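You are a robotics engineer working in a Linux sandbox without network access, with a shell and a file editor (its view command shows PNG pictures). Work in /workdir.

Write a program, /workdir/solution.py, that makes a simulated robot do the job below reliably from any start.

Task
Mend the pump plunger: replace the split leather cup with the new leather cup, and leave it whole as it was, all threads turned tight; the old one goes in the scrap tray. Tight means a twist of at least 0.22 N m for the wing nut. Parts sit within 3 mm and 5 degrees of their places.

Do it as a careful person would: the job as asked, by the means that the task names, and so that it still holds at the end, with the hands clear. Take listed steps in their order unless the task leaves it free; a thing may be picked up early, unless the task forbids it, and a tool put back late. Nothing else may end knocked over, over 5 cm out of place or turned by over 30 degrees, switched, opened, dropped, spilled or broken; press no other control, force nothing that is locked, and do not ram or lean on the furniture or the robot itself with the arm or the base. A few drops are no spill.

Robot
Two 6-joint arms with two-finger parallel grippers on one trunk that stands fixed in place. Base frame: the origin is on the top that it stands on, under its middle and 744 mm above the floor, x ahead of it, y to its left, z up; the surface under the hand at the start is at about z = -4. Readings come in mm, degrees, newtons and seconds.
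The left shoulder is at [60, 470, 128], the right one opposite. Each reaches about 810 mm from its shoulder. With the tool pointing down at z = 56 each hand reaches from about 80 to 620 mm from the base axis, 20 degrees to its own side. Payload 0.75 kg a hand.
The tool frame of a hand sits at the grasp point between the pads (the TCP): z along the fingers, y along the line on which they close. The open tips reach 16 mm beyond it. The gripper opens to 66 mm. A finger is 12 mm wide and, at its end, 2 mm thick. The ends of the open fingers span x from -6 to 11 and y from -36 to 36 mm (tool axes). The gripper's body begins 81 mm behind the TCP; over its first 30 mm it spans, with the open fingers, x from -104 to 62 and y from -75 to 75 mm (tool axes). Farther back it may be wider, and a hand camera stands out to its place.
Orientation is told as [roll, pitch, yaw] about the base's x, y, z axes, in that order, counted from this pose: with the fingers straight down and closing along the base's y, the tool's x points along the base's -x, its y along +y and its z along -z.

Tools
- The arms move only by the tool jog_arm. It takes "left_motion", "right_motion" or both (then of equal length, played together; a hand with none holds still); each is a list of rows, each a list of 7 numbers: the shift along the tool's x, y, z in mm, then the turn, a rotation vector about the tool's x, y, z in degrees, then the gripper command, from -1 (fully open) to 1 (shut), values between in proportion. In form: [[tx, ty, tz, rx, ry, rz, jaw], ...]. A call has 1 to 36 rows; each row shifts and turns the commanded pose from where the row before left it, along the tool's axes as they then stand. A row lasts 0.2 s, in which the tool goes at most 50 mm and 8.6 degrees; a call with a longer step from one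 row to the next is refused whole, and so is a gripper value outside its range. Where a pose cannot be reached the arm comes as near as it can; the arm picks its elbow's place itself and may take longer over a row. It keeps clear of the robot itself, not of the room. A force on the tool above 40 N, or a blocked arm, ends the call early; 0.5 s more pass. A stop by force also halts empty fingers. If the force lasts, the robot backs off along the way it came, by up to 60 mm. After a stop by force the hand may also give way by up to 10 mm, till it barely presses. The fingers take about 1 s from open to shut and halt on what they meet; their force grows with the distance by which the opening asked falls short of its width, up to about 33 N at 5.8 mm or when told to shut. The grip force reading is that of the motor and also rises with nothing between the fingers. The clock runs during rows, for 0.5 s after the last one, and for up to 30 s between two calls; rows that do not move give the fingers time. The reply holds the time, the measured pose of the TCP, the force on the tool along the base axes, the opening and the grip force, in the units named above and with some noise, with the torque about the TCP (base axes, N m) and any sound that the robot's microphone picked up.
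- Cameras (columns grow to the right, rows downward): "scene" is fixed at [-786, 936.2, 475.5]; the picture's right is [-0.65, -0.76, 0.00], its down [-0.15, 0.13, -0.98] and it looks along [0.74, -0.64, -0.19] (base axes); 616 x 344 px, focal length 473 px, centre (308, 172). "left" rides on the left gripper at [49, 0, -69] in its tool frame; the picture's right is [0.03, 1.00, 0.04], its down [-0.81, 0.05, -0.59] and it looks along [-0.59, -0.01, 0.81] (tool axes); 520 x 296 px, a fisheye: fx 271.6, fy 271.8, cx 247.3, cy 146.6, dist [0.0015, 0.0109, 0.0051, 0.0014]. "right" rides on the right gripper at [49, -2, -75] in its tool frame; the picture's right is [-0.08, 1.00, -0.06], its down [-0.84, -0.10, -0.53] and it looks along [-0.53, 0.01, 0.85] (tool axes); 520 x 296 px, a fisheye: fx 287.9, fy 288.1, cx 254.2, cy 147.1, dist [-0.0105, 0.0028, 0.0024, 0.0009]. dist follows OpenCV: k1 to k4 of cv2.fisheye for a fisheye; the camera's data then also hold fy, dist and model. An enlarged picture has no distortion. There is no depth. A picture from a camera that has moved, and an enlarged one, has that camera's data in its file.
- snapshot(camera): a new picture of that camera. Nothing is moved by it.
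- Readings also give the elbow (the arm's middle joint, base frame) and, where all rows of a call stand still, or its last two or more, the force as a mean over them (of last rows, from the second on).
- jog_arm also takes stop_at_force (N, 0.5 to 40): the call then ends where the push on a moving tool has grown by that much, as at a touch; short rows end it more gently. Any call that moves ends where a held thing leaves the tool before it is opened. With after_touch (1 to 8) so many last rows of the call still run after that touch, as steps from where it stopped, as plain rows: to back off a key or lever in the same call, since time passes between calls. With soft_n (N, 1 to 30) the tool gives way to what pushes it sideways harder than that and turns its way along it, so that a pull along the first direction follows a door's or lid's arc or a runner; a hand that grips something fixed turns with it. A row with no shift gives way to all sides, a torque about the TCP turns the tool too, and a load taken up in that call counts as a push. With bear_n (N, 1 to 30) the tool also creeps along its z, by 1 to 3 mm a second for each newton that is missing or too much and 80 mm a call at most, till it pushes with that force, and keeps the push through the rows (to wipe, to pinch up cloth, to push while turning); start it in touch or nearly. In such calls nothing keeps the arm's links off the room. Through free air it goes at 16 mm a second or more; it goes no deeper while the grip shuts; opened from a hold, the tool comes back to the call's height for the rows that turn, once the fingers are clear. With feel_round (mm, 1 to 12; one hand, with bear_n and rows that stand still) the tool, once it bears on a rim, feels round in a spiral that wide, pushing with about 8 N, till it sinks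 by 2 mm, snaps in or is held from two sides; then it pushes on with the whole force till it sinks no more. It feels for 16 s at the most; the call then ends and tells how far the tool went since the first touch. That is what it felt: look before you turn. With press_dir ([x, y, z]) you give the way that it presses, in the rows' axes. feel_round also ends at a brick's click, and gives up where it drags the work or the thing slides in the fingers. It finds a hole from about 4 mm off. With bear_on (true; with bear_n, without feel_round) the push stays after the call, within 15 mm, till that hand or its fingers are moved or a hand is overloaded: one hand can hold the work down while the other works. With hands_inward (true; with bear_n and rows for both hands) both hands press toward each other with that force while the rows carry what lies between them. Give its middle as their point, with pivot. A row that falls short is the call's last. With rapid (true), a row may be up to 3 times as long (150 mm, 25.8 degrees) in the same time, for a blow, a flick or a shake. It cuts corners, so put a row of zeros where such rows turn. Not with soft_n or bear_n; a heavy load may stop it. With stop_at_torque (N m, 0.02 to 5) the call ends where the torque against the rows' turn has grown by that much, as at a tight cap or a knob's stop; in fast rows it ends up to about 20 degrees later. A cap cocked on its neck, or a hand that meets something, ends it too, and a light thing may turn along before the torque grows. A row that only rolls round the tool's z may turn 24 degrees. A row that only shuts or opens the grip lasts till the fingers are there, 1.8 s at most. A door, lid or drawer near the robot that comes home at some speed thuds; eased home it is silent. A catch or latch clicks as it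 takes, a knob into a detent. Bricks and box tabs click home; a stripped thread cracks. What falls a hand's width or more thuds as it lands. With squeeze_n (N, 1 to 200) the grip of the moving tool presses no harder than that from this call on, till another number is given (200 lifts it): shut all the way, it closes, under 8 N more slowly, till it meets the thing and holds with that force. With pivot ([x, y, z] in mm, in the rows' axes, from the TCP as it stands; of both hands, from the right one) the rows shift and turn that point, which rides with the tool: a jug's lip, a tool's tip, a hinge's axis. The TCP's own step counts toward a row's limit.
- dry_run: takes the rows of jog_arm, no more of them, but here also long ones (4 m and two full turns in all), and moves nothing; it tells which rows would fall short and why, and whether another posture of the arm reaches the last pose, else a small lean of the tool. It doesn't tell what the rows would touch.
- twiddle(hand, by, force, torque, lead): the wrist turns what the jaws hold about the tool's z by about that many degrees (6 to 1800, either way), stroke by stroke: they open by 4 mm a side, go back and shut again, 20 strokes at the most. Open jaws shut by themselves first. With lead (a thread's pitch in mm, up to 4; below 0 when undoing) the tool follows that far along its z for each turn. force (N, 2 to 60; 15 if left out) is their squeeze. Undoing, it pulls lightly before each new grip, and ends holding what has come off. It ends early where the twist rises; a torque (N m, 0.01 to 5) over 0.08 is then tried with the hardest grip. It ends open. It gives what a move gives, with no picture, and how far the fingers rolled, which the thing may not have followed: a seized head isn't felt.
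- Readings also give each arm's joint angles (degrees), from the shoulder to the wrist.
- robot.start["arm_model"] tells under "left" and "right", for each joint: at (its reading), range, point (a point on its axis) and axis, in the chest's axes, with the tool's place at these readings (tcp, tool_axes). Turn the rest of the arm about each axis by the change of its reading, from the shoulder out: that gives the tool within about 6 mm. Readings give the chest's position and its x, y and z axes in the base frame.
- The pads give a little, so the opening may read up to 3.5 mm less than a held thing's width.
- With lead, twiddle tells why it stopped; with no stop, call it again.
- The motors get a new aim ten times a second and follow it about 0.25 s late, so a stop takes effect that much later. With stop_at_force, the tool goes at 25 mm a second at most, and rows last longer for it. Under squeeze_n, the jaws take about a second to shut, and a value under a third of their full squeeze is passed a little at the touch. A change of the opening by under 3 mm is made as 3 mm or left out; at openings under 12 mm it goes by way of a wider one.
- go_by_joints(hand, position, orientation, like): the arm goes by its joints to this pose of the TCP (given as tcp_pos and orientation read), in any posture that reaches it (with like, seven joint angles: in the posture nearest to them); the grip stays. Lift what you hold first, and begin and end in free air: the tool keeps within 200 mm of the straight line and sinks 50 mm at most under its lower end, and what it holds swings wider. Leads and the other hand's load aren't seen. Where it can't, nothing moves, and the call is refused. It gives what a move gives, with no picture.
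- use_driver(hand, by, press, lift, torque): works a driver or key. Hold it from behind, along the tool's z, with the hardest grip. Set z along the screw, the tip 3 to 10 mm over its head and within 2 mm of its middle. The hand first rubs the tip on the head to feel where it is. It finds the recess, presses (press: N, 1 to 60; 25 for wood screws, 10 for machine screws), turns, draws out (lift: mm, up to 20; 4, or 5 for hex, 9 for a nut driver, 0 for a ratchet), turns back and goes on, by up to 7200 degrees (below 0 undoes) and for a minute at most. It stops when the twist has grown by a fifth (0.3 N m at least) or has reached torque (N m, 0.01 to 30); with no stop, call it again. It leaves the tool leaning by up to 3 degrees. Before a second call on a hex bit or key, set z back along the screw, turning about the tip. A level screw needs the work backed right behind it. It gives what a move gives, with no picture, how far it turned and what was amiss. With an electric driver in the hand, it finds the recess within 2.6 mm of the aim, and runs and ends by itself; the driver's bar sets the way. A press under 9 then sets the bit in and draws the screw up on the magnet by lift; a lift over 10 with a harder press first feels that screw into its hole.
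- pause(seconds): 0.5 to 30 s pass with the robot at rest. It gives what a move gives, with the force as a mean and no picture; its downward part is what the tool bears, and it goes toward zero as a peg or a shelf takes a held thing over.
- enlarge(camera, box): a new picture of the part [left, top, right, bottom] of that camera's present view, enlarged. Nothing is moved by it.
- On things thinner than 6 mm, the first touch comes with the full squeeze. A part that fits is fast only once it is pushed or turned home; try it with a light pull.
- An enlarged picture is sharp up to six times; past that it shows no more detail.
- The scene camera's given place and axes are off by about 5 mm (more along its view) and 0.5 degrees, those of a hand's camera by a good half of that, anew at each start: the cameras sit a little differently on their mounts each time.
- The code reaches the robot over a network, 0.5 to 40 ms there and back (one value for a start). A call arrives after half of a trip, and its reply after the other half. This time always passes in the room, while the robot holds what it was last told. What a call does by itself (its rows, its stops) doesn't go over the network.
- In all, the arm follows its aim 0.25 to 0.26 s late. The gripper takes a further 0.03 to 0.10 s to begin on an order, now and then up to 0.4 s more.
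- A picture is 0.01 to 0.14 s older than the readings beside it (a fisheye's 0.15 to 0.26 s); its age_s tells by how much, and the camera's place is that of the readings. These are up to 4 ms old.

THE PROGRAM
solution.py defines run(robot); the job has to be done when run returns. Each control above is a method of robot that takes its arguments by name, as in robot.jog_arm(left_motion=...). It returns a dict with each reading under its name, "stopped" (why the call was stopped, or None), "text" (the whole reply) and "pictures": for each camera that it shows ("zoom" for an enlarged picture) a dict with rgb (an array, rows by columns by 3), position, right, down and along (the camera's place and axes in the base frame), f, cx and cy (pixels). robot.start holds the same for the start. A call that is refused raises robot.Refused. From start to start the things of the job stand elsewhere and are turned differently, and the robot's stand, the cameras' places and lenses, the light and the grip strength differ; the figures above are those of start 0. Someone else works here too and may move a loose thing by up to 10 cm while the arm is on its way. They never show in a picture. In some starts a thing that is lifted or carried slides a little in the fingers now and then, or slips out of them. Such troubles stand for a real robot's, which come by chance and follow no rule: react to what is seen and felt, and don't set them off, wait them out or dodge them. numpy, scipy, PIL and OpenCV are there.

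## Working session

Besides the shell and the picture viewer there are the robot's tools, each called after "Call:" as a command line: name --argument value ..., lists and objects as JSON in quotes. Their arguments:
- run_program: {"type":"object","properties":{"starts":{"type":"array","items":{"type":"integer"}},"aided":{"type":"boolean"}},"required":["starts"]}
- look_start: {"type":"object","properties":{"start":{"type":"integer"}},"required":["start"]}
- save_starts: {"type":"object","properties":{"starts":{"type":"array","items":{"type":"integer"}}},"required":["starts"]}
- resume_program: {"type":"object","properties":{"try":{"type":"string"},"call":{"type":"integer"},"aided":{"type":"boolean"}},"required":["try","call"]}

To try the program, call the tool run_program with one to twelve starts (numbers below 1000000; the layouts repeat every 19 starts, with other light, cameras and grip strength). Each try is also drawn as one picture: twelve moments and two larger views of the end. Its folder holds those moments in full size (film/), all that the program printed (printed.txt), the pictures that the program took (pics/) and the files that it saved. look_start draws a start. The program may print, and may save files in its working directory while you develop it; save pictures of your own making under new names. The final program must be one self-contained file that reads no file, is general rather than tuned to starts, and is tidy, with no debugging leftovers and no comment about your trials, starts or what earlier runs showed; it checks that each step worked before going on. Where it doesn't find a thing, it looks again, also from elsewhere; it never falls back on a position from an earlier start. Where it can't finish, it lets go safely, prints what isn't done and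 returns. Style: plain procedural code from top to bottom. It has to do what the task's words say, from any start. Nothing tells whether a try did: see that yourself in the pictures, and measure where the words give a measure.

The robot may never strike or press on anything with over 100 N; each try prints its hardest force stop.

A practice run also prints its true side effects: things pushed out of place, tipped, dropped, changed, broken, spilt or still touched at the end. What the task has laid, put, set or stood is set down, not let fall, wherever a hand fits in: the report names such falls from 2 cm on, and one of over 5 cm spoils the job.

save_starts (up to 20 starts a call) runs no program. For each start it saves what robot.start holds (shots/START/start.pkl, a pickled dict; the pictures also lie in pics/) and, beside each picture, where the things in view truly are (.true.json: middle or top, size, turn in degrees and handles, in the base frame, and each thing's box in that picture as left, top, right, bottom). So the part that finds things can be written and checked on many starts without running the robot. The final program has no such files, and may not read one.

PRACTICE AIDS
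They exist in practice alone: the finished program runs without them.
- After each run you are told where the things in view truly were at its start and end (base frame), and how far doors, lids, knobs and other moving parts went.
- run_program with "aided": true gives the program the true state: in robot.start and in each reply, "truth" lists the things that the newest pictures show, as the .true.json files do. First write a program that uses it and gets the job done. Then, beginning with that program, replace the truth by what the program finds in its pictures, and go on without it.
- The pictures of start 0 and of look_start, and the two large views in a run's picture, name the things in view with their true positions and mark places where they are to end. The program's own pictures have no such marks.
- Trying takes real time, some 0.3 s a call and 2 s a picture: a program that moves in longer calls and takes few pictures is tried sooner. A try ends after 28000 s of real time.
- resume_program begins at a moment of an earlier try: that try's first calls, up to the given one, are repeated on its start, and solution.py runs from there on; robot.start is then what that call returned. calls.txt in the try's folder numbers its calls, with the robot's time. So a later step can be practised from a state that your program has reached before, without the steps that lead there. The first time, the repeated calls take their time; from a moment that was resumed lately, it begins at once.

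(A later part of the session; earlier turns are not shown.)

```bash
cd /workdir && cat mk.sh && wc -l src/*.py dev/*.py && git log --oneline | head
```

```text
#!/bin/bash
# usage: ./mk.sh exp.py  (dev build)   or ./mk.sh (final build)
cd /workdir
if [ -n "$1" ]; then cat src/*.py dev/hook.py "$@" > solution.py; else cat src/*.py > solution.py; fi
(cat src/*.py; echo "def dbg(*a): print(*a)") > dev/sol.py
python3 -m py_compile solution.py
   224 src/1_base.py
    67 src/2_edges.py
    96 src/3_calib.py
    46 src/4_parts.py
   106 src/5_survey.py
    79 src/6_plan.py
   180 src/7_hands.py
   108 src/8_nut.py
   104 src/9_run.py
    21 dev/a1.py
    16 dev/a2.py
    37 dev/ba.py
    14 dev/e1.py
    17 dev/e2.py
    32 dev/e3.py
     7 dev/e4.py
    22 dev/fitm.py
    63 dev/hook.py
    30 dev/kin.py
    25 dev/lay.py
    68 dev/lib0.py
    13 dev/mont.py
    46 dev/off.py
    60 dev/sfm.py
     6 dev/show.py
  1011 dev/sol.py
    17 dev/t1.py
    13 dev/t10.py
    29 dev/t2.py
    19 dev/t3.py
     6 dev/t4.py
    21 dev/t5.py
    28 dev/t6.py
    15 dev/t7.py
    11 dev/t8.py
    16 dev/t9.py
  2673 totalbash: git: command not found
```

```bash
cd /workdir && cat src/1_base.py src/2_edges.py src/3_calib.py
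```

```text
"""Mend the pump plunger: swap the split leather cup for the new one.

Lengths are mm, angles degrees. Poses are 4 x 4 matrices in a level frame that lies on the base frame.
"""
from types import SimpleNamespace

import cv2
import numpy as np
from scipy import ndimage
from scipy.optimize import least_squares
from scipy.spatial.transform import Rotation

JOINTS = [0, 1, 3, 4, 5, 6]  # the six real joints among the seven readings
OPENING = 66.0
TIP = 16.0  # the fingertips reach this far beyond the TCP
WRIST = 200.0  # the wrist lies this far behind it
UP = np.array([0.0, 0.0, 1.0])
FINGER = np.array([(-9.1, 2.0, -9), (-1.9, 0.1, TIP), (8.4, 0.1, TIP), (8.4, 1.6, TIP), (12.8, 9.4, -4)])  # outline when shut

job = SimpleNamespace()


class Stuck(Exception):
    """A step that could not be done."""


# ---------------------------------------------------------------- geometry

def frame(at=(0, 0, 0), turn=(0, 0, 0)):
    pose = np.eye(4)
    pose[:3, :3] = cv2.Rodrigues(np.radians(np.array(turn, float)))[0]
    pose[:3, 3] = at
    return pose


def turn_of(pose):
    return Rotation.from_matrix(pose[:3, :3]).as_rotvec(degrees=True)


def carry(pose, points):
    return np.asarray(points) @ pose[:3, :3].T + pose[:3, 3]


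def pointing_down(at, yaw):
    return frame(at, (0, 0, yaw)) @ frame(turn=(0, 180, 0))


def heading(vector):
    return np.degrees(np.arctan2(vector[1], vector[0]))


def wrap(angle, period=360):
    return (angle + period / 2) % period - period / 2


def length(vectors):
    return np.linalg.norm(vectors, axis=-1)


# ---------------------------------------------------------------- the arms

def make_arm(name):
    model = job.reading["arm_model"][name]
    chest = np.array(job.reading["chest position"])
    tool = frame(chest + model["tcp"], turn_of(np.array(model["tool_axes"]).T))
    arm = SimpleNamespace(name=name, side=1 if name == "left" else -1, tool=tool, jaw=-1.0, held=None,
                          at=np.array(model["at"])[JOINTS], limits=np.array(model["range"])[JOINTS],
                          points=chest + np.array(model["point"])[JOINTS], axes=np.array(model["axis"])[JOINTS],
                          errors=np.zeros(19), slack=np.zeros(6), lens=job.reading["pictures"][name])
    arm.mount = np.linalg.inv(read_pose(arm)) @ camera_pose(arm.lens)
    return arm


def joints(arm):
    return np.array(job.reading[arm.name + "_joint angles"])[JOINTS]


def wrist_roll(arm):
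    return -arm.side * joints(arm)[5]


def gap(arm):
    return job.reading[arm.name + "_finger_gap"]


def read_pose(arm):
    turn = Rotation.from_euler("xyz", job.reading[arm.name + "_orientation"], degrees=True)
    return frame(job.reading[arm.name + "_tcp_pos"], turn.as_rotvec(degrees=True)) @ frame(turn=(0, 180, 0))


def chain(arm, angles):
    """The tool's pose, and a point and the direction of each joint's axis, at these joint angles."""
    pose, points, axes = np.eye(4), [], []
    for point, axis, angle in zip(arm.points, arm.axes, angles - arm.at):
        points.append(carry(pose, point))
        axes.append(pose[:3, :3] @ axis)
        link = frame(turn=axis * angle)
        link[:3, 3] = point - link[:3, :3] @ point
        pose = pose @ link
    return pose @ arm.tool, np.array(points), np.array(axes)


def jacobian(arm, angles):
    pose, points, axes = chain(arm, angles)
    return np.vstack([np.radians(np.cross(axes, pose[:3, 3] - points)).T, axes.T])


def difference(goal, pose):
    """The shift and the turn, in base axes, that lead from pose to goal."""
    return np.r_[goal[:3, 3] - pose[:3, 3], turn_of(goal[:3, :3] @ pose[:3, :3].T)]


def correction(arm, angles, errors):
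    """What carries a pose that is read at these joint angles to where it truly is.

    errors: 0-5 joint offsets, 6-7 sag of shoulder and elbow, 8-12 shift and lean of the arm's foot,
    13-18 shift and turn of the camera on its mount.
    """
    read, points, _ = chain(arm, angles)
    elbow, wrist = (points[[2, 4], :2] - points[0, :2]) @ (read[:2, 3] - points[0, :2]) / length(read[:2, 3] - points[0, :2])
    sag = np.zeros(6)
    sag[1:3] = (0.03 + errors[6:8]) * [0.0076 * elbow + 0.0125 * wrist, 0.0125 * (wrist - elbow)]
    foot = frame(points[0] + errors[8:11], (*errors[11:13], 0)) @ frame(-points[0])
    return foot @ chain(arm, angles + errors[:6] + sag)[0] @ np.linalg.inv(read)


def true_pose(arm):
    return correction(arm, joints(arm), arm.errors) @ read_pose(arm)


def jog(arm, steps, **options):
    rows = [[*map(float, step), float(arm.jaw)] for step in steps]
    job.reading = job.robot.jog_arm(**{arm.name + "_motion": rows}, **options)
    return job.reading["stopped"]


def shift(arm, motion, speed=30.0, rest=0, **options):
    """Shift and turn the tool by motion (base axes), first taking up the play that friction gives the joints."""
    before, start = joints(arm), read_pose(arm)
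    rates = jacobian(arm, before)
    wanted = np.linalg.solve(rates, motion)
    play = np.array([0.1, 0.6 + length(start[:2, 3] - arm.points[0, :2]) / 650, 0.5, 0.1, 0.2, 0.0])
    extra = 0.7 * (np.sign(wanted) * play - arm.slack) * np.clip(abs(wanted) / 0.4 - 0.25, 0, 1)
    roll = abs(motion[3:] @ start[:3, 2]) > 0.999 * length(motion[3:]) and length(motion[:3]) == 0
    count = int(np.clip(np.ceil(max(length(motion[:3]) / speed, length(motion[3:]) / (20 if roll else 7))), 1, 34 - rest))
    parts = [motion / count] * count
    if length(extra) > 0.5:
        parts.insert(0, rates @ extra)
    else:
        parts[0] = parts[0] + rates @ extra
    steps, axes = [], start[:3, :3]
    for part in parts:
        steps.append(np.r_[part[:3] @ axes, part[3:] @ axes])
        axes = frame(turn=part[3:])[:3, :3] @ axes
    stopped = jog(arm, steps + [np.zeros(6)] * rest, **options)
    went = joints(arm) - before
    arm.slack = np.where(abs(went) > 0.45, np.sign(went) * play, np.clip(arm.slack + wanted + extra - went, -play, play))
    return stopped


def roll_at(arm, pose):
    """About the angle that the wrist's last joint needs for a pose."""
    return wrap(heading(carry(pose, -WRIST * UP) - arm.points[0]) - heading(pose[:3, 1]) + 90)


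def move(arm, goal, within=3.0, speed=30.0, tries=4):
    """Bring the tool to a true pose; tells whether it got there."""
    roll = roll_at(arm, goal) - wrist_roll(arm)
    if abs(roll) > 70:
        shift(arm, np.r_[0, 0, 0, roll * read_pose(arm)[:3, 2]])
    for _ in range(tries):
        miss = difference(goal, true_pose(arm))
        if length(miss[:3]) < within and length(miss[3:]) < 0.7 + within / 3:
            return True
        shift(arm, difference(np.linalg.inv(correction(arm, joints(arm), arm.errors)) @ goal, read_pose(arm)), speed, rest=2)
    return length(difference(goal, true_pose(arm))[:3]) < 2 * within


# ---------------------------------------------------------------- the cameras

def camera_pose(picture):
    return frame(picture["position"], turn_of(np.array([picture["right"], picture["down"], picture["along"]]).T))


def mount_error(arm, errors):
    return frame(errors[13:16] @ arm.mount[:3, :3], errors[16:19])


def place_view(view, errors):
    """The true pose of the camera that took this view."""
    return correction(view.arm, view.angles, errors) @ view.read @ mount_error(view.arm, errors)


def tool_of(view):
    return view.pose @ np.linalg.inv(view.arm.mount @ mount_error(view.arm, view.arm.errors))


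def look(arm, at, radius):
    """An enlarged picture of what lies within radius of a point."""
    x, y, z = carry(np.linalg.inv(true_pose(arm) @ arm.mount), at)
    lens, (rows, columns) = arm.lens, arm.lens["rgb"].shape[:2]
    bend = lens["f"] * np.arctan2(np.hypot(x, y), z) / max(np.hypot(x, y), 1e-6)
    half = min(lens["f"] * np.arctan(radius / length([x, y, z])), 0.4 * columns)
    u = np.clip(lens["cx"] + bend * x, half, columns - half)
    v = np.clip(lens["cy"] + bend * y, 10, rows - 10)
    tall = min(half, v, rows - v)
    picture = job.robot.enlarge(camera=arm.name, box=[int(u - half), int(v - tall), int(u + half), int(v + tall)])["pictures"]["zoom"]
    view = SimpleNamespace(arm=arm, angles=joints(arm), gap=gap(arm), read=camera_pose(picture), rgb=picture["rgb"],
                           fields={}, f=picture["f"], middle=np.array([picture["cx"], picture["cy"]]) - 0.5)
    view.pose = place_view(view, arm.errors)
    view.clear = clear_of_fingers(view)
    return view


def project(view, points):
    local = (points - view.pose[:3, 3]) @ view.pose[:3, :3]
    return view.middle + view.f * local[..., :2] / np.maximum(local[..., 2:], 1.0)


def sample(image, pixels):
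    """The image's values at an n x m array of pixels; zero outside it."""
    return cv2.remap(image, pixels.astype(np.float32), None, cv2.INTER_LINEAR)



# ---------------------------------------------------------------- laying outlines on pictures

def edge_field(view, blur):
    """For each pixel, how clear an edge is there (0 to 1) times the cosine and sine of twice its direction."""
    if blur not in view.fields:
        image = cv2.GaussianBlur(np.sqrt(view.rgb + np.float32(8)), (0, 0), blur)
        across, down = (cv2.Sobel(image, -1, *order, scale=blur / 8) for order in ((1, 0), (0, 1)))
        field = np.dstack([(across ** 2 - down ** 2).sum(2), (2 * across * down).sum(2)])
        strength = np.sqrt(length(field))[..., None] + 1e-6
        view.fields[blur] = field / (strength * (strength + 0.5))
    return view.fields[blur]


def trace(corners, spacing=1.0):
    """Short strokes (n x 2 x 3) along the lines from corner to corner."""
    corners, strokes = np.array(corners, float), []
    for start, end in zip(corners, corners[1:]):
        count = max(1, round(length(end - start) / spacing))
        shares = (np.arange(count)[:, None] + [0.5, 0.6]) / count
        strokes.append(start + shares[..., None] * (end - start))
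    return np.concatenate(strokes)


def agreement(view, strokes, blur, shifts=np.zeros((1, 1, 3))):
    """How well each stroke lies on an edge of the view, for each of the shifts."""
    ends = project(view, strokes)
    twice = 2 * np.arctan2(*(ends[:, 1] - ends[:, 0]).T[::-1])
    found = sample(edge_field(view, blur), project(view, strokes[:, 0] + shifts))
    return -found[..., 0] * np.cos(twice) - found[..., 1] * np.sin(twice)


def fit(views, outline, pose, reach):
    """The pose near the given one at which outline(view, pose) lies best on the views' edges, and how well.

    reach tells how far to search along and about each of the pose's own axes.
    """
    reach = np.r_[reach, np.zeros(6 - len(reach))]
    ways = np.diag(reach)[reach > 0]
    place, step = np.zeros(len(ways)), None
    while step is None or step > 0.2:
        now = pose @ frame(*(place @ ways).reshape(2, 3))
        if step is None or step > 1.5:
            outlines = [outline(view, now) for view in views]
        seen = [(view, carry(now, strokes), (ways[:, None, :3] + np.cross(np.radians(ways[:, None, 3:]), strokes[:, 0])) @ now[:3, :3].T)
                for view, strokes in zip(views, outlines) if len(strokes)]
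        count = sum(map(len, outlines))
        if count < 12:
            return now, 0.0
        crossing = []
        for view, strokes, rates in seen:
            start, end = project(view, strokes[:, 0]), project(view, strokes[:, 1])
            normal = (end - start)[:, ::-1] * [1, -1] / (length(end - start)[:, None] + 1e-9)
            crossing.append(100 * ((project(view, strokes[:, 0] + rates / 100) - start) * normal).sum(2))
        axes, pixels, _ = np.linalg.svd(np.hstack(crossing) / np.sqrt(count), full_matrices=False)
        if step is None:
            step = max(2.0, 2 ** np.ceil(np.log2(np.prod(2 * np.maximum(pixels, 2)) / 6000) / len(ways)))
            spans = np.floor(pixels / step)
        else:
            step, spans = step / 2, np.full(len(ways), 2)
        grid = np.stack(np.meshgrid(*[np.arange(-span, span + 1) for span in spans]), -1).reshape(-1, len(ways))
        tries = (grid * step / (pixels + 1e-6)) @ axes.T
        tries = tries[(length(place + tries) <= 1) & (length(grid / np.maximum(spans, 1)) < 1.2)]
        scores = sum(agreement(view, strokes, max(1.0, 0.75 * step), np.tensordot(tries, rates, 1)).sum(1) for view, strokes, rates in seen)
        place = place + tries[scores.argmax()]
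    return pose @ frame(*(place @ ways).reshape(2, 3)), scores.max() / count

# ---------------------------------------------------------------- calibration on the bench's grain

def plane(low, high, step, height):
    x, y = np.meshgrid(np.arange(low[0], high[0], step), np.arange(low[1], high[1], step))
    return np.stack([x, y, np.full(x.shape, height)], -1)


def clear_of_fingers(view):
    """1 where the view shows the room, 0 where it shows the fingers."""
    mask = np.ones(view.rgb.shape[:2], np.uint8)
    for side in (-1, 1):
        corners = np.r_[FINGER, [(-16, 3.8, -34), (20, 21, -34), (-20, 0, -60), (-20, 40, -60)]]
        corners = project(view, carry(tool_of(view), (corners + [0, view.gap / 2 - 0.5, 0]) * [1, side, 1]))
        cv2.fillConvexPoly(mask, cv2.convexHull(corners.astype(np.int32)), 0)
    return mask


def finger_outline(view, pose):
    return np.concatenate([trace((FINGER + [0, view.gap / 2, 0]) * [1, side, 1], 0.7) for side in (-1, 1)])


def find_fingertips(arm):
    """Where the middle between the fingertips lies in the axes of the hand's camera; None if they are not seen."""
    view = look(arm, carry(true_pose(arm), TIP * UP), 45)
    pose, score = fit([view], finger_outline, tool_of(view), [14, 14, 14, 0, 0, 2])
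    return carry(np.linalg.inv(view.pose) @ pose, TIP * UP) if score > 0.5 else None


def find_marks(view):
    """Marks of the bench, as rays in the camera's axes, with their looks as seen from straight above."""
    eye = view.pose[:3, 3]
    height, step = eye[2] - job.bench, 0.9
    middle = eye + view.pose[:3, 2] * 0.75 * height
    grid = plane(middle - 0.8 * height, middle + 0.8 * height, step, job.bench)
    pixels = project(view, grid)
    grey = np.log(sample(view.rgb, pixels).mean(2, dtype=np.float32) + 10)
    grain = cv2.GaussianBlur(grey, (0, 0), 0.7) - cv2.GaussianBlur(grey, (0, 0), 5)
    grain = (128 + 127 * np.tanh(12 * grain)).astype(np.uint8)
    sift = cv2.SIFT_create(2500, contrastThreshold=0.01, edgeThreshold=12)
    found = sift.detect(grain, cv2.erode(sample(view.clear, pixels), np.ones((21, 21))))
    found, looks = sift.compute(grain, [cv2.KeyPoint(*at, size, 0, 1, octave) for at, size, octave in
                                        sorted({(k.pt, k.size, k.octave) for k in found if k.size < 12})])
    view.looks = looks
    view.spots = grid[0, 0] + step * np.array([(*k.pt, 0) for k in found]).reshape(-1, 3)
    view.rays = (view.spots - eye) @ view.pose[:3, :3]


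def add_view(view):
    """Keep a view for the calibration, with the marks that it shares with the earlier ones."""
    find_marks(view)
    if len(view.spots) < 20:
        return
    for index, other in enumerate(job.views):
        pairs = np.array([(a.queryIdx, a.trainIdx) for a, b in cv2.BFMatcher().knnMatch(view.looks, other.looks, 2)
                          if a.distance < 0.8 * b.distance], int).reshape(-1, 2)
        pairs = pairs[length(view.spots[pairs[:, 0]] - other.spots[pairs[:, 1]]) < 130]
        if len(pairs) < 12:
            continue
        agree = cv2.findHomography(view.spots[pairs[:, 0], :2], other.spots[pairs[:, 1], :2], cv2.RANSAC, 1.2)[1]
        pairs = pairs[agree.ravel() > 0]
        if len(pairs) >= 12:
            job.matches += [(len(job.views), index, *view.rays[a], *other.rays[b]) for a, b in pairs[::len(pairs) // 80 + 1]]
    job.views.append(view)


def calibrate():
    """Fit the errors of both arms and the bench's height, so that every mark lies in one place in all views."""
    matches = np.array(job.matches)
    if len(matches) < 200:
        raise Stuck("the hand cameras show too little of the bench to calibrate the arms")
    spread = np.r_[0.8, 0.8, 0.8, 3, 3, 3, 0.02, 0.02, 0.5, 0.5, 0.3, 0.3, 0.3, 3, 3, 3, 0.3, 0.3, 0.3]
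    spread = np.r_[spread, spread, 20]

    def misses(values, scale):
        errors = dict(left=values[:19], right=values[19:38])
        poses = np.array([place_view(view, errors[view.arm.name]) for view in job.views])
        spots = []
        for index, rays in ((matches[:, 0], matches[:, 2:5]), (matches[:, 1], matches[:, 5:8])):
            pose = poses[index.astype(int)]
            rays = np.einsum("nij,nj->ni", pose[:, :3, :3], rays)
            spots.append(pose[:, :2, 3] + rays[:, :2] * ((values[38] - pose[:, 2, 3]) / rays[:, 2])[:, None])
        apart = spots[0] - spots[1]
        job.scatter = np.median(length(apart))
        tips = [(carry(arm.mount @ mount_error(arm, errors[arm.name]), arm.tips) - TIP * UP) / 0.05 for arm in job.arms]
        return np.r_[(apart / np.sqrt(1 + (length(apart)[:, None] / scale) ** 2)).ravel(), values / spread, np.ravel(tips)]

    values = np.r_[job.arms[0].errors, job.arms[1].errors, job.bench]
    for scale in (100, 8, 1):
        values = least_squares(misses, values, args=(scale,), x_scale=spread, max_nfev=8, ftol=1e-4).x
    job.arms[0].errors, job.arms[1].errors, job.bench = values[:19], values[19:38], values[38]
    for view in job.views:
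        view.pose = place_view(view, view.arm.errors)
    if job.scatter > 1.5:
        raise Stuck("the arms could not be calibrated")
```

```bash
cd /workdir && cat src/4_parts.py src/5_survey.py src/6_plan.py
```

```text
# ---------------------------------------------------------------- the parts' shapes

# Half cross-sections as (radius, height) and seats above the bench, for a plunger of the usual size.
SECTIONS = dict(
    cup=[(28.9, -0.7), (28.9, 9), (28, 13.5), (26.3, 16), (10.9, 16), (10.9, 12), (24, 12), (26, -0.7)],
    spacer=[(23.2, 0), (23.2, 17), (22.2, 18), (10.9, 18), (10.9, 0)],
    follower=[(26, 0.1), (26, 6.3), (25, 7.5), (17, 7.5), (17, 15), (16.4, 15.7), (10.9, 15.7), (10.9, 0)],
    collar=[(14.1, 0.2), (14.1, 8.2), (13.5, 8.9), (4.8, 8.9), (4.8, 0)],
    nut=[(9.4, 0.2), (9.4, 11), (8.8, 11.6), (4.35, 11.6), (4.35, 0)],
    rod=[(10, 88), (10, 138), (4, 140), (4, 161), (3.1, 162), (0, 162), (0, 88)])
WING = [(9.4, 2), (13, 2.3), (21, 12), (21.4, 15), (20.5, 21), (19, 22.3), (12, 21.2), (7.5, 11.6)]
WING_HALF = 1.9
STACK = [("cup", 88), ("spacer", 104), ("cup", 110), ("follower", 126), ("collar", 142), ("nut", 151)]
NUT_SEAT, STUD_TOP, PITCH = 151, 162, 1.25


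def outline_of(parts, scale, hiding=()):
    """The outline function for (name, height) parts on one axis; the hiding ones only cover the others."""
    solid = np.zeros((2, 2000, 320), np.uint8)
    for name, height in [*parts, *hiding]:
        for layer, corners in enumerate([SECTIONS[name], WING][:1 + (name == "nut")]):
            cv2.fillPoly(solid[layer], [np.int32(10 * (np.array(corners) + [0, height + 1]))], 1)
    solid = ndimage.minimum_filter(solid, (1, 4, 4))

    def outline(view, pose):
        eye = carry(np.linalg.inv(pose), view.pose[:3, 3]) / scale
        strokes = []
        for name, height in parts:
            section = np.array(SECTIONS[name]) + [0, height]
            for (radius, z), (next_radius, next_z) in zip(section, section[1:]):
                angles = np.linspace(0, 2 * np.pi, int(24 + 3 * radius), endpoint=False)[:, None] + [0, 0.01]
                strokes.append(np.stack([radius * np.cos(angles), radius * np.sin(angles), z + 0 * angles], -1))
            if name == "nut":
                strokes += [trace([(face * WING_HALF, side * r, height + z) for r, z in WING]) for side in (-1, 1) for face in (-1, 1)]
        strokes = np.concatenate(strokes)
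        rays = (eye - strokes[:, :1]) / length(eye - strokes[:, :1])[..., None]
        x, y, z = np.moveaxis(strokes[:, :1] + rays * np.geomspace(0.6, 70, 60)[:, None], -1, 0)
        rows = np.clip(10 * (z + 1), 0, 1999).astype(int)
        hidden = solid[0, rows, np.minimum(10 * np.hypot(x, y), 319).astype(int)] | (
            solid[1, rows, np.minimum(10 * abs(y), 319).astype(int)] & (abs(x) < WING_HALF - 0.2))
        strokes = scale * strokes[~hidden.any(1)]
        return strokes[sample(view.clear, project(view, carry(pose, strokes[None, :, 0])))[0] > 0] if len(strokes) else strokes

    return outline


# ---------------------------------------------------------------- finding things

AREA = np.array([(-150, -480), (560, 480)])  # the part of the bench that the arms can work on
CELL = 1.5


def from_above(view, grid):
    """The view's colours on a level grid, and 1 where it shows them."""
    pixels = project(view, grid)
    shown = cv2.erode(sample(view.clear, pixels), np.ones((7, 7))) * (length(grid - view.pose[:3, 3]) < 560)
    return sample(view.rgb, pixels), shown.astype(np.float32)


def bare_bench(views):
    """True for the cells of AREA where all views show the same grain at the bench's height."""
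    grid = plane(*AREA, CELL, job.bench)
    total = squares = count = 0
    for view in views:
        rgb, shown = from_above(view, grid)
        grey = np.log(rgb.mean(2, dtype=np.float32) + 10)
        grain = cv2.GaussianBlur(grey, (0, 0), 0.9) - cv2.GaussianBlur(grey, (0, 0), 2.5)
        grain *= shown / np.sqrt(cv2.GaussianBlur(grain ** 2, (0, 0), 3) + 1e-6)
        total, squares, count = total + grain, squares + grain ** 2, count + shown
    return cv2.GaussianBlur(total ** 2 - squares, (0, 0), 6) > 0.33 * (cv2.GaussianBlur((count - 1) * squares, (0, 0), 6) + 0.5)


def ring_places(views, rings, area, step, count):
    """The places in the area where level circles, given as (radius, height), lie best on the views' edges."""
    total = seen = 0
    for radius, height in rings:
        grid = plane(*area, step, height)
        x, y = np.meshgrid(*[np.arange(-int(radius / step) - 1, int(radius / step) + 2)] * 2)
        ring = np.maximum(1 - abs(np.hypot(x, y) - radius / step), 0)
        ring, twice = ring / ring.sum(), 2 * np.arctan2(y, x)
        for view in views:
            rgb, shown = from_above(view, grid)
            field = edge_field(SimpleNamespace(rgb=rgb, fields={}), 1) * shown[..., None]
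            total += cv2.filter2D(field[..., 0], -1, ring * np.cos(twice)) + cv2.filter2D(field[..., 1], -1, ring * np.sin(twice))
            seen += cv2.filter2D(shown, -1, ring)
    score = total / (seen + 0.2 * len(rings) * len(views))
    peaks = ndimage.maximum_filter(score, int(20 / step)) == score
    return grid[peaks][np.argsort(-score[peaks])[:count], :2]


def on_bench(place):
    return np.r_[place[:2], job.bench]


def views_of(point, views):
    """Up to five of the views, the nearest ones that show the point."""
    showing = [view for view in views if sample(view.clear, project(view, point[None, None]))[0, 0]]
    return sorted(showing, key=lambda view: length(view.pose[:3, 3] - point))[:5]


def best(fits):
    return max(fits, key=lambda found: found[1])


def find_plunger(views):
    """The foot of the plunger's axis and its rough scale; None if no view shows it."""
    fits = []
    for scale in (0.92, 0.96, 1.0, 1.04, 1.08):
        rings = [(scale * radius, job.bench + scale * height) for radius, height in ((25.6, 133), (14, 150.5), (9.1, 163))]
        outline = outline_of(STACK[:5], scale)
        for place in ring_places(views, rings, [(-40, -330), (480, 330)], 2, 2):
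            foot = on_bench(place)
            fits.append((*fit(views_of(foot + 140 * UP, views), outline, frame(foot), [5, 5, 4]), scale))
    pose, score, scale = best(fits)
    dbg("plunger", [(f[0][:3, 3].round(), round(f[1], 2), f[2]) for f in sorted(fits, key=lambda f: -f[1])])
    return (on_bench(pose[:3, 3]), scale + (pose[2, 3] - job.bench) / 140) if score > 0.2 else None


def find_tray(views):
    """The middle of the red scrap tray and the direction of its long side; None if the views don't show it."""
    grid = plane(*AREA, 3, job.bench + 13)
    redness = []
    for view in views:
        rgb, shown = from_above(view, grid)
        red, green, _ = np.log(cv2.blur(rgb, (3, 3)) + 6.0).transpose(2, 0, 1)
        redness.append(np.ma.masked_array(red - green - np.median((red - green)[shown > 0]), shown == 0))
    redness = np.ma.median(np.ma.array(redness), 0).filled(0)
    peak = ndimage.uniform_filter(redness, 25).max()
    blobs, _ = ndimage.label(ndimage.binary_opening(ndimage.binary_fill_holes(redness > 0.5 * peak), np.ones((11, 11))))
    if peak < 0.15 or not blobs.any():
        return None
    cells = grid[blobs == np.bincount(blobs.ravel())[1:].argmax() + 1]
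    middle, sides, angle = cv2.minAreaRect(cells[:, :2].astype(np.float32))
    dbg("tray", np.round(middle), np.round(sides), round(peak, 2))
    if not (75 < min(sides) and max(sides) < 190):
        return None
    return SimpleNamespace(at=on_bench(middle), yaw=angle + 90 * (sides[0] < sides[1]))


def search(part, views, area):
    """Where in the area a loose part lies on the bench; None if the views don't show it there."""
    section = job.scale * np.array(SECTIONS[part.shape])
    rings = [(radius, job.bench + height) for radius, height in section[section[:, 1] > 0.8 * section[:, 1].max()]]
    fits = [(None, 0)]
    for place in ring_places(views, rings, area, 1.2, 8):
        if all(length(place - other.pose[:2, 3]) > 20 for other in job.parts if other is not part):
            fits.append(fit(views_of(on_bench(place), views), outline_of([(part.shape, 0)], job.scale), frame(on_bench(place)), [3, 3, 3]))
    pose, score = best(fits)
    dbg("search", part.name, [(f[0][:3, 3].round(), round(f[1], 2)) for f in sorted(fits[1:], key=lambda f: -f[1])[:3]])
    return pose if score > 0.25 else None


# ---------------------------------------------------------------- where a hand fits in

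REACH = 582.0  # from the shoulder to the wrist, with the elbow still a little bent
LEANS = (0, 15, 30, 40)
HAND = np.array([(x, side * y, z) for side in (-1, 1) for x, y, z in [
    (-3, 36, 14), (9, 36, 14), (-7, 42, 0), (12, 42, 0), (-16, 54, -34), (20, 54, -34), (62, 18, -66), (42, 18, -66),
    (-104, 22, -95), (-70, 22, -95), *[(x, y, -81) for x in (-30, 0, 30) for y in (15, 45, 75)]]], float)
GRIP_HEIGHT = dict(cup=8.5, spacer=10, follower=14, collar=6.8, nut=10)  # of the spot 4 mm behind the fingertips
GRIP_WIDTH = dict(cup=57.5, spacer=46, follower=33.5, collar=28, nut=42.5)


def leaning(at, yaw, lean):
    return pointing_down(at, yaw) @ frame(turn=(0, -lean, 0))


def facing(arm, point):
    return heading(point - arm.points[0])


def grasp(shape, at, yaw, lean):
    """The tool's pose for holding a part that stands at a place."""
    return leaning(at + GRIP_HEIGHT[shape] * job.scale * UP, yaw, lean) @ frame((-2.0 * (shape != "nut"), 0, 4 - TIP))


def obstacles(but):
    """Upright cylinders (x, y, radius, height) round all that is known to stand on the bench."""
    found = [(0, 0, 52, 400), (*job.foot[:2], 68, 65), (*job.foot[:2], 31, job.stack_top), (*job.foot[:2], 12, 178)]
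    found += [(*arm.points[0, :2], 70, 180) for arm in job.arms]
    found += [(*carry(frame(job.tray.at, job.tray.yaw * UP), (x, y, 0))[:2], 42, 27) for x in (-36, 36) for y in (-24, 24)]
    found += [(*part.pose[:2, 3], 31, 25) for part in job.parts if part is not but and part.place == "bench"]
    return np.array(found)


def bare_radius(points):
    """How far the bare bench reaches round each point; below zero where there is none."""
    cells = (points[..., :2] - AREA[0]) / CELL
    return ndimage.map_coordinates(job.bare, [cells[..., 1], cells[..., 0]], order=0, mode="nearest")


def clearance(points, but):
    """The room round each point. What is neither bare bench nor a known thing is taken to rise steeply."""
    height = points[..., 2] - job.bench
    room = bare_radius(points) + height / 3
    for x, y, radius, top in obstacles(but):
        room = np.minimum(room, np.maximum(np.hypot(points[..., 0] - x, points[..., 1] - y) - radius, height - top))
    return room


def approaches(arm, part, places, lean):
    """For each place, the room that the arm has at its best yaw to hold the part there, and that yaw."""
    places, yaws, rooms, merits = np.atleast_2d(places), np.arange(0, 360, 15), [], []
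    for yaw in yaws:
        pose = grasp(part.shape, 0 * UP, yaw, lean)
        wrists = places + carry(pose, -WRIST * UP)
        spans = wrists - arm.points[1]
        forearm = wrists[:, None] - spans[:, None] * np.linspace(0, 0.3, 5)[:, None] * [1, 1, 0]
        room = np.minimum(clearance(places[:, None] + carry(pose, HAND), part).min(1), clearance(forearm, part).min(1) - 32)
        roll = abs(wrap(heading(spans.T) - yaw))
        rooms.append(np.where((length(spans) < REACH) & (length(spans[:, :2]) > 140) & (roll < 150), room, -1000))
        merits.append(np.minimum(rooms[-1], 25) - roll / (10 if lean else 30))
    choice = np.argmax(merits, 0)
    return np.array(rooms)[choice, np.arange(len(places))], yaws[choice]


def free_place(part, hands):
    """A place on the bare bench, near the plunger, where each of the (arm, lean) can hold the part; and the room there."""
    places = plane(*AREA, 14, job.bench).reshape(-1, 3)
    around = np.minimum(clearance(places, part), length(places - job.foot) - 90) - 36
    plates = np.min([abs(places - arm.points[0])[:, :2].max(1) for arm in job.arms], 0)
    usable = (around > 0) & (plates > 145)
    places, room = places[usable], around[usable] + 8
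    if not len(places):
        raise Stuck("there is no room on the bench for the " + part.name)
    for arm, lean in hands:
        room = np.minimum(room, approaches(arm, part, places, lean)[0])
    choice = np.argmax(np.minimum(room, 26) - length(places - job.foot) / 60 - length(places - hands[0][0].points[0]) / 80)
    return places[choice], room[choice]
```

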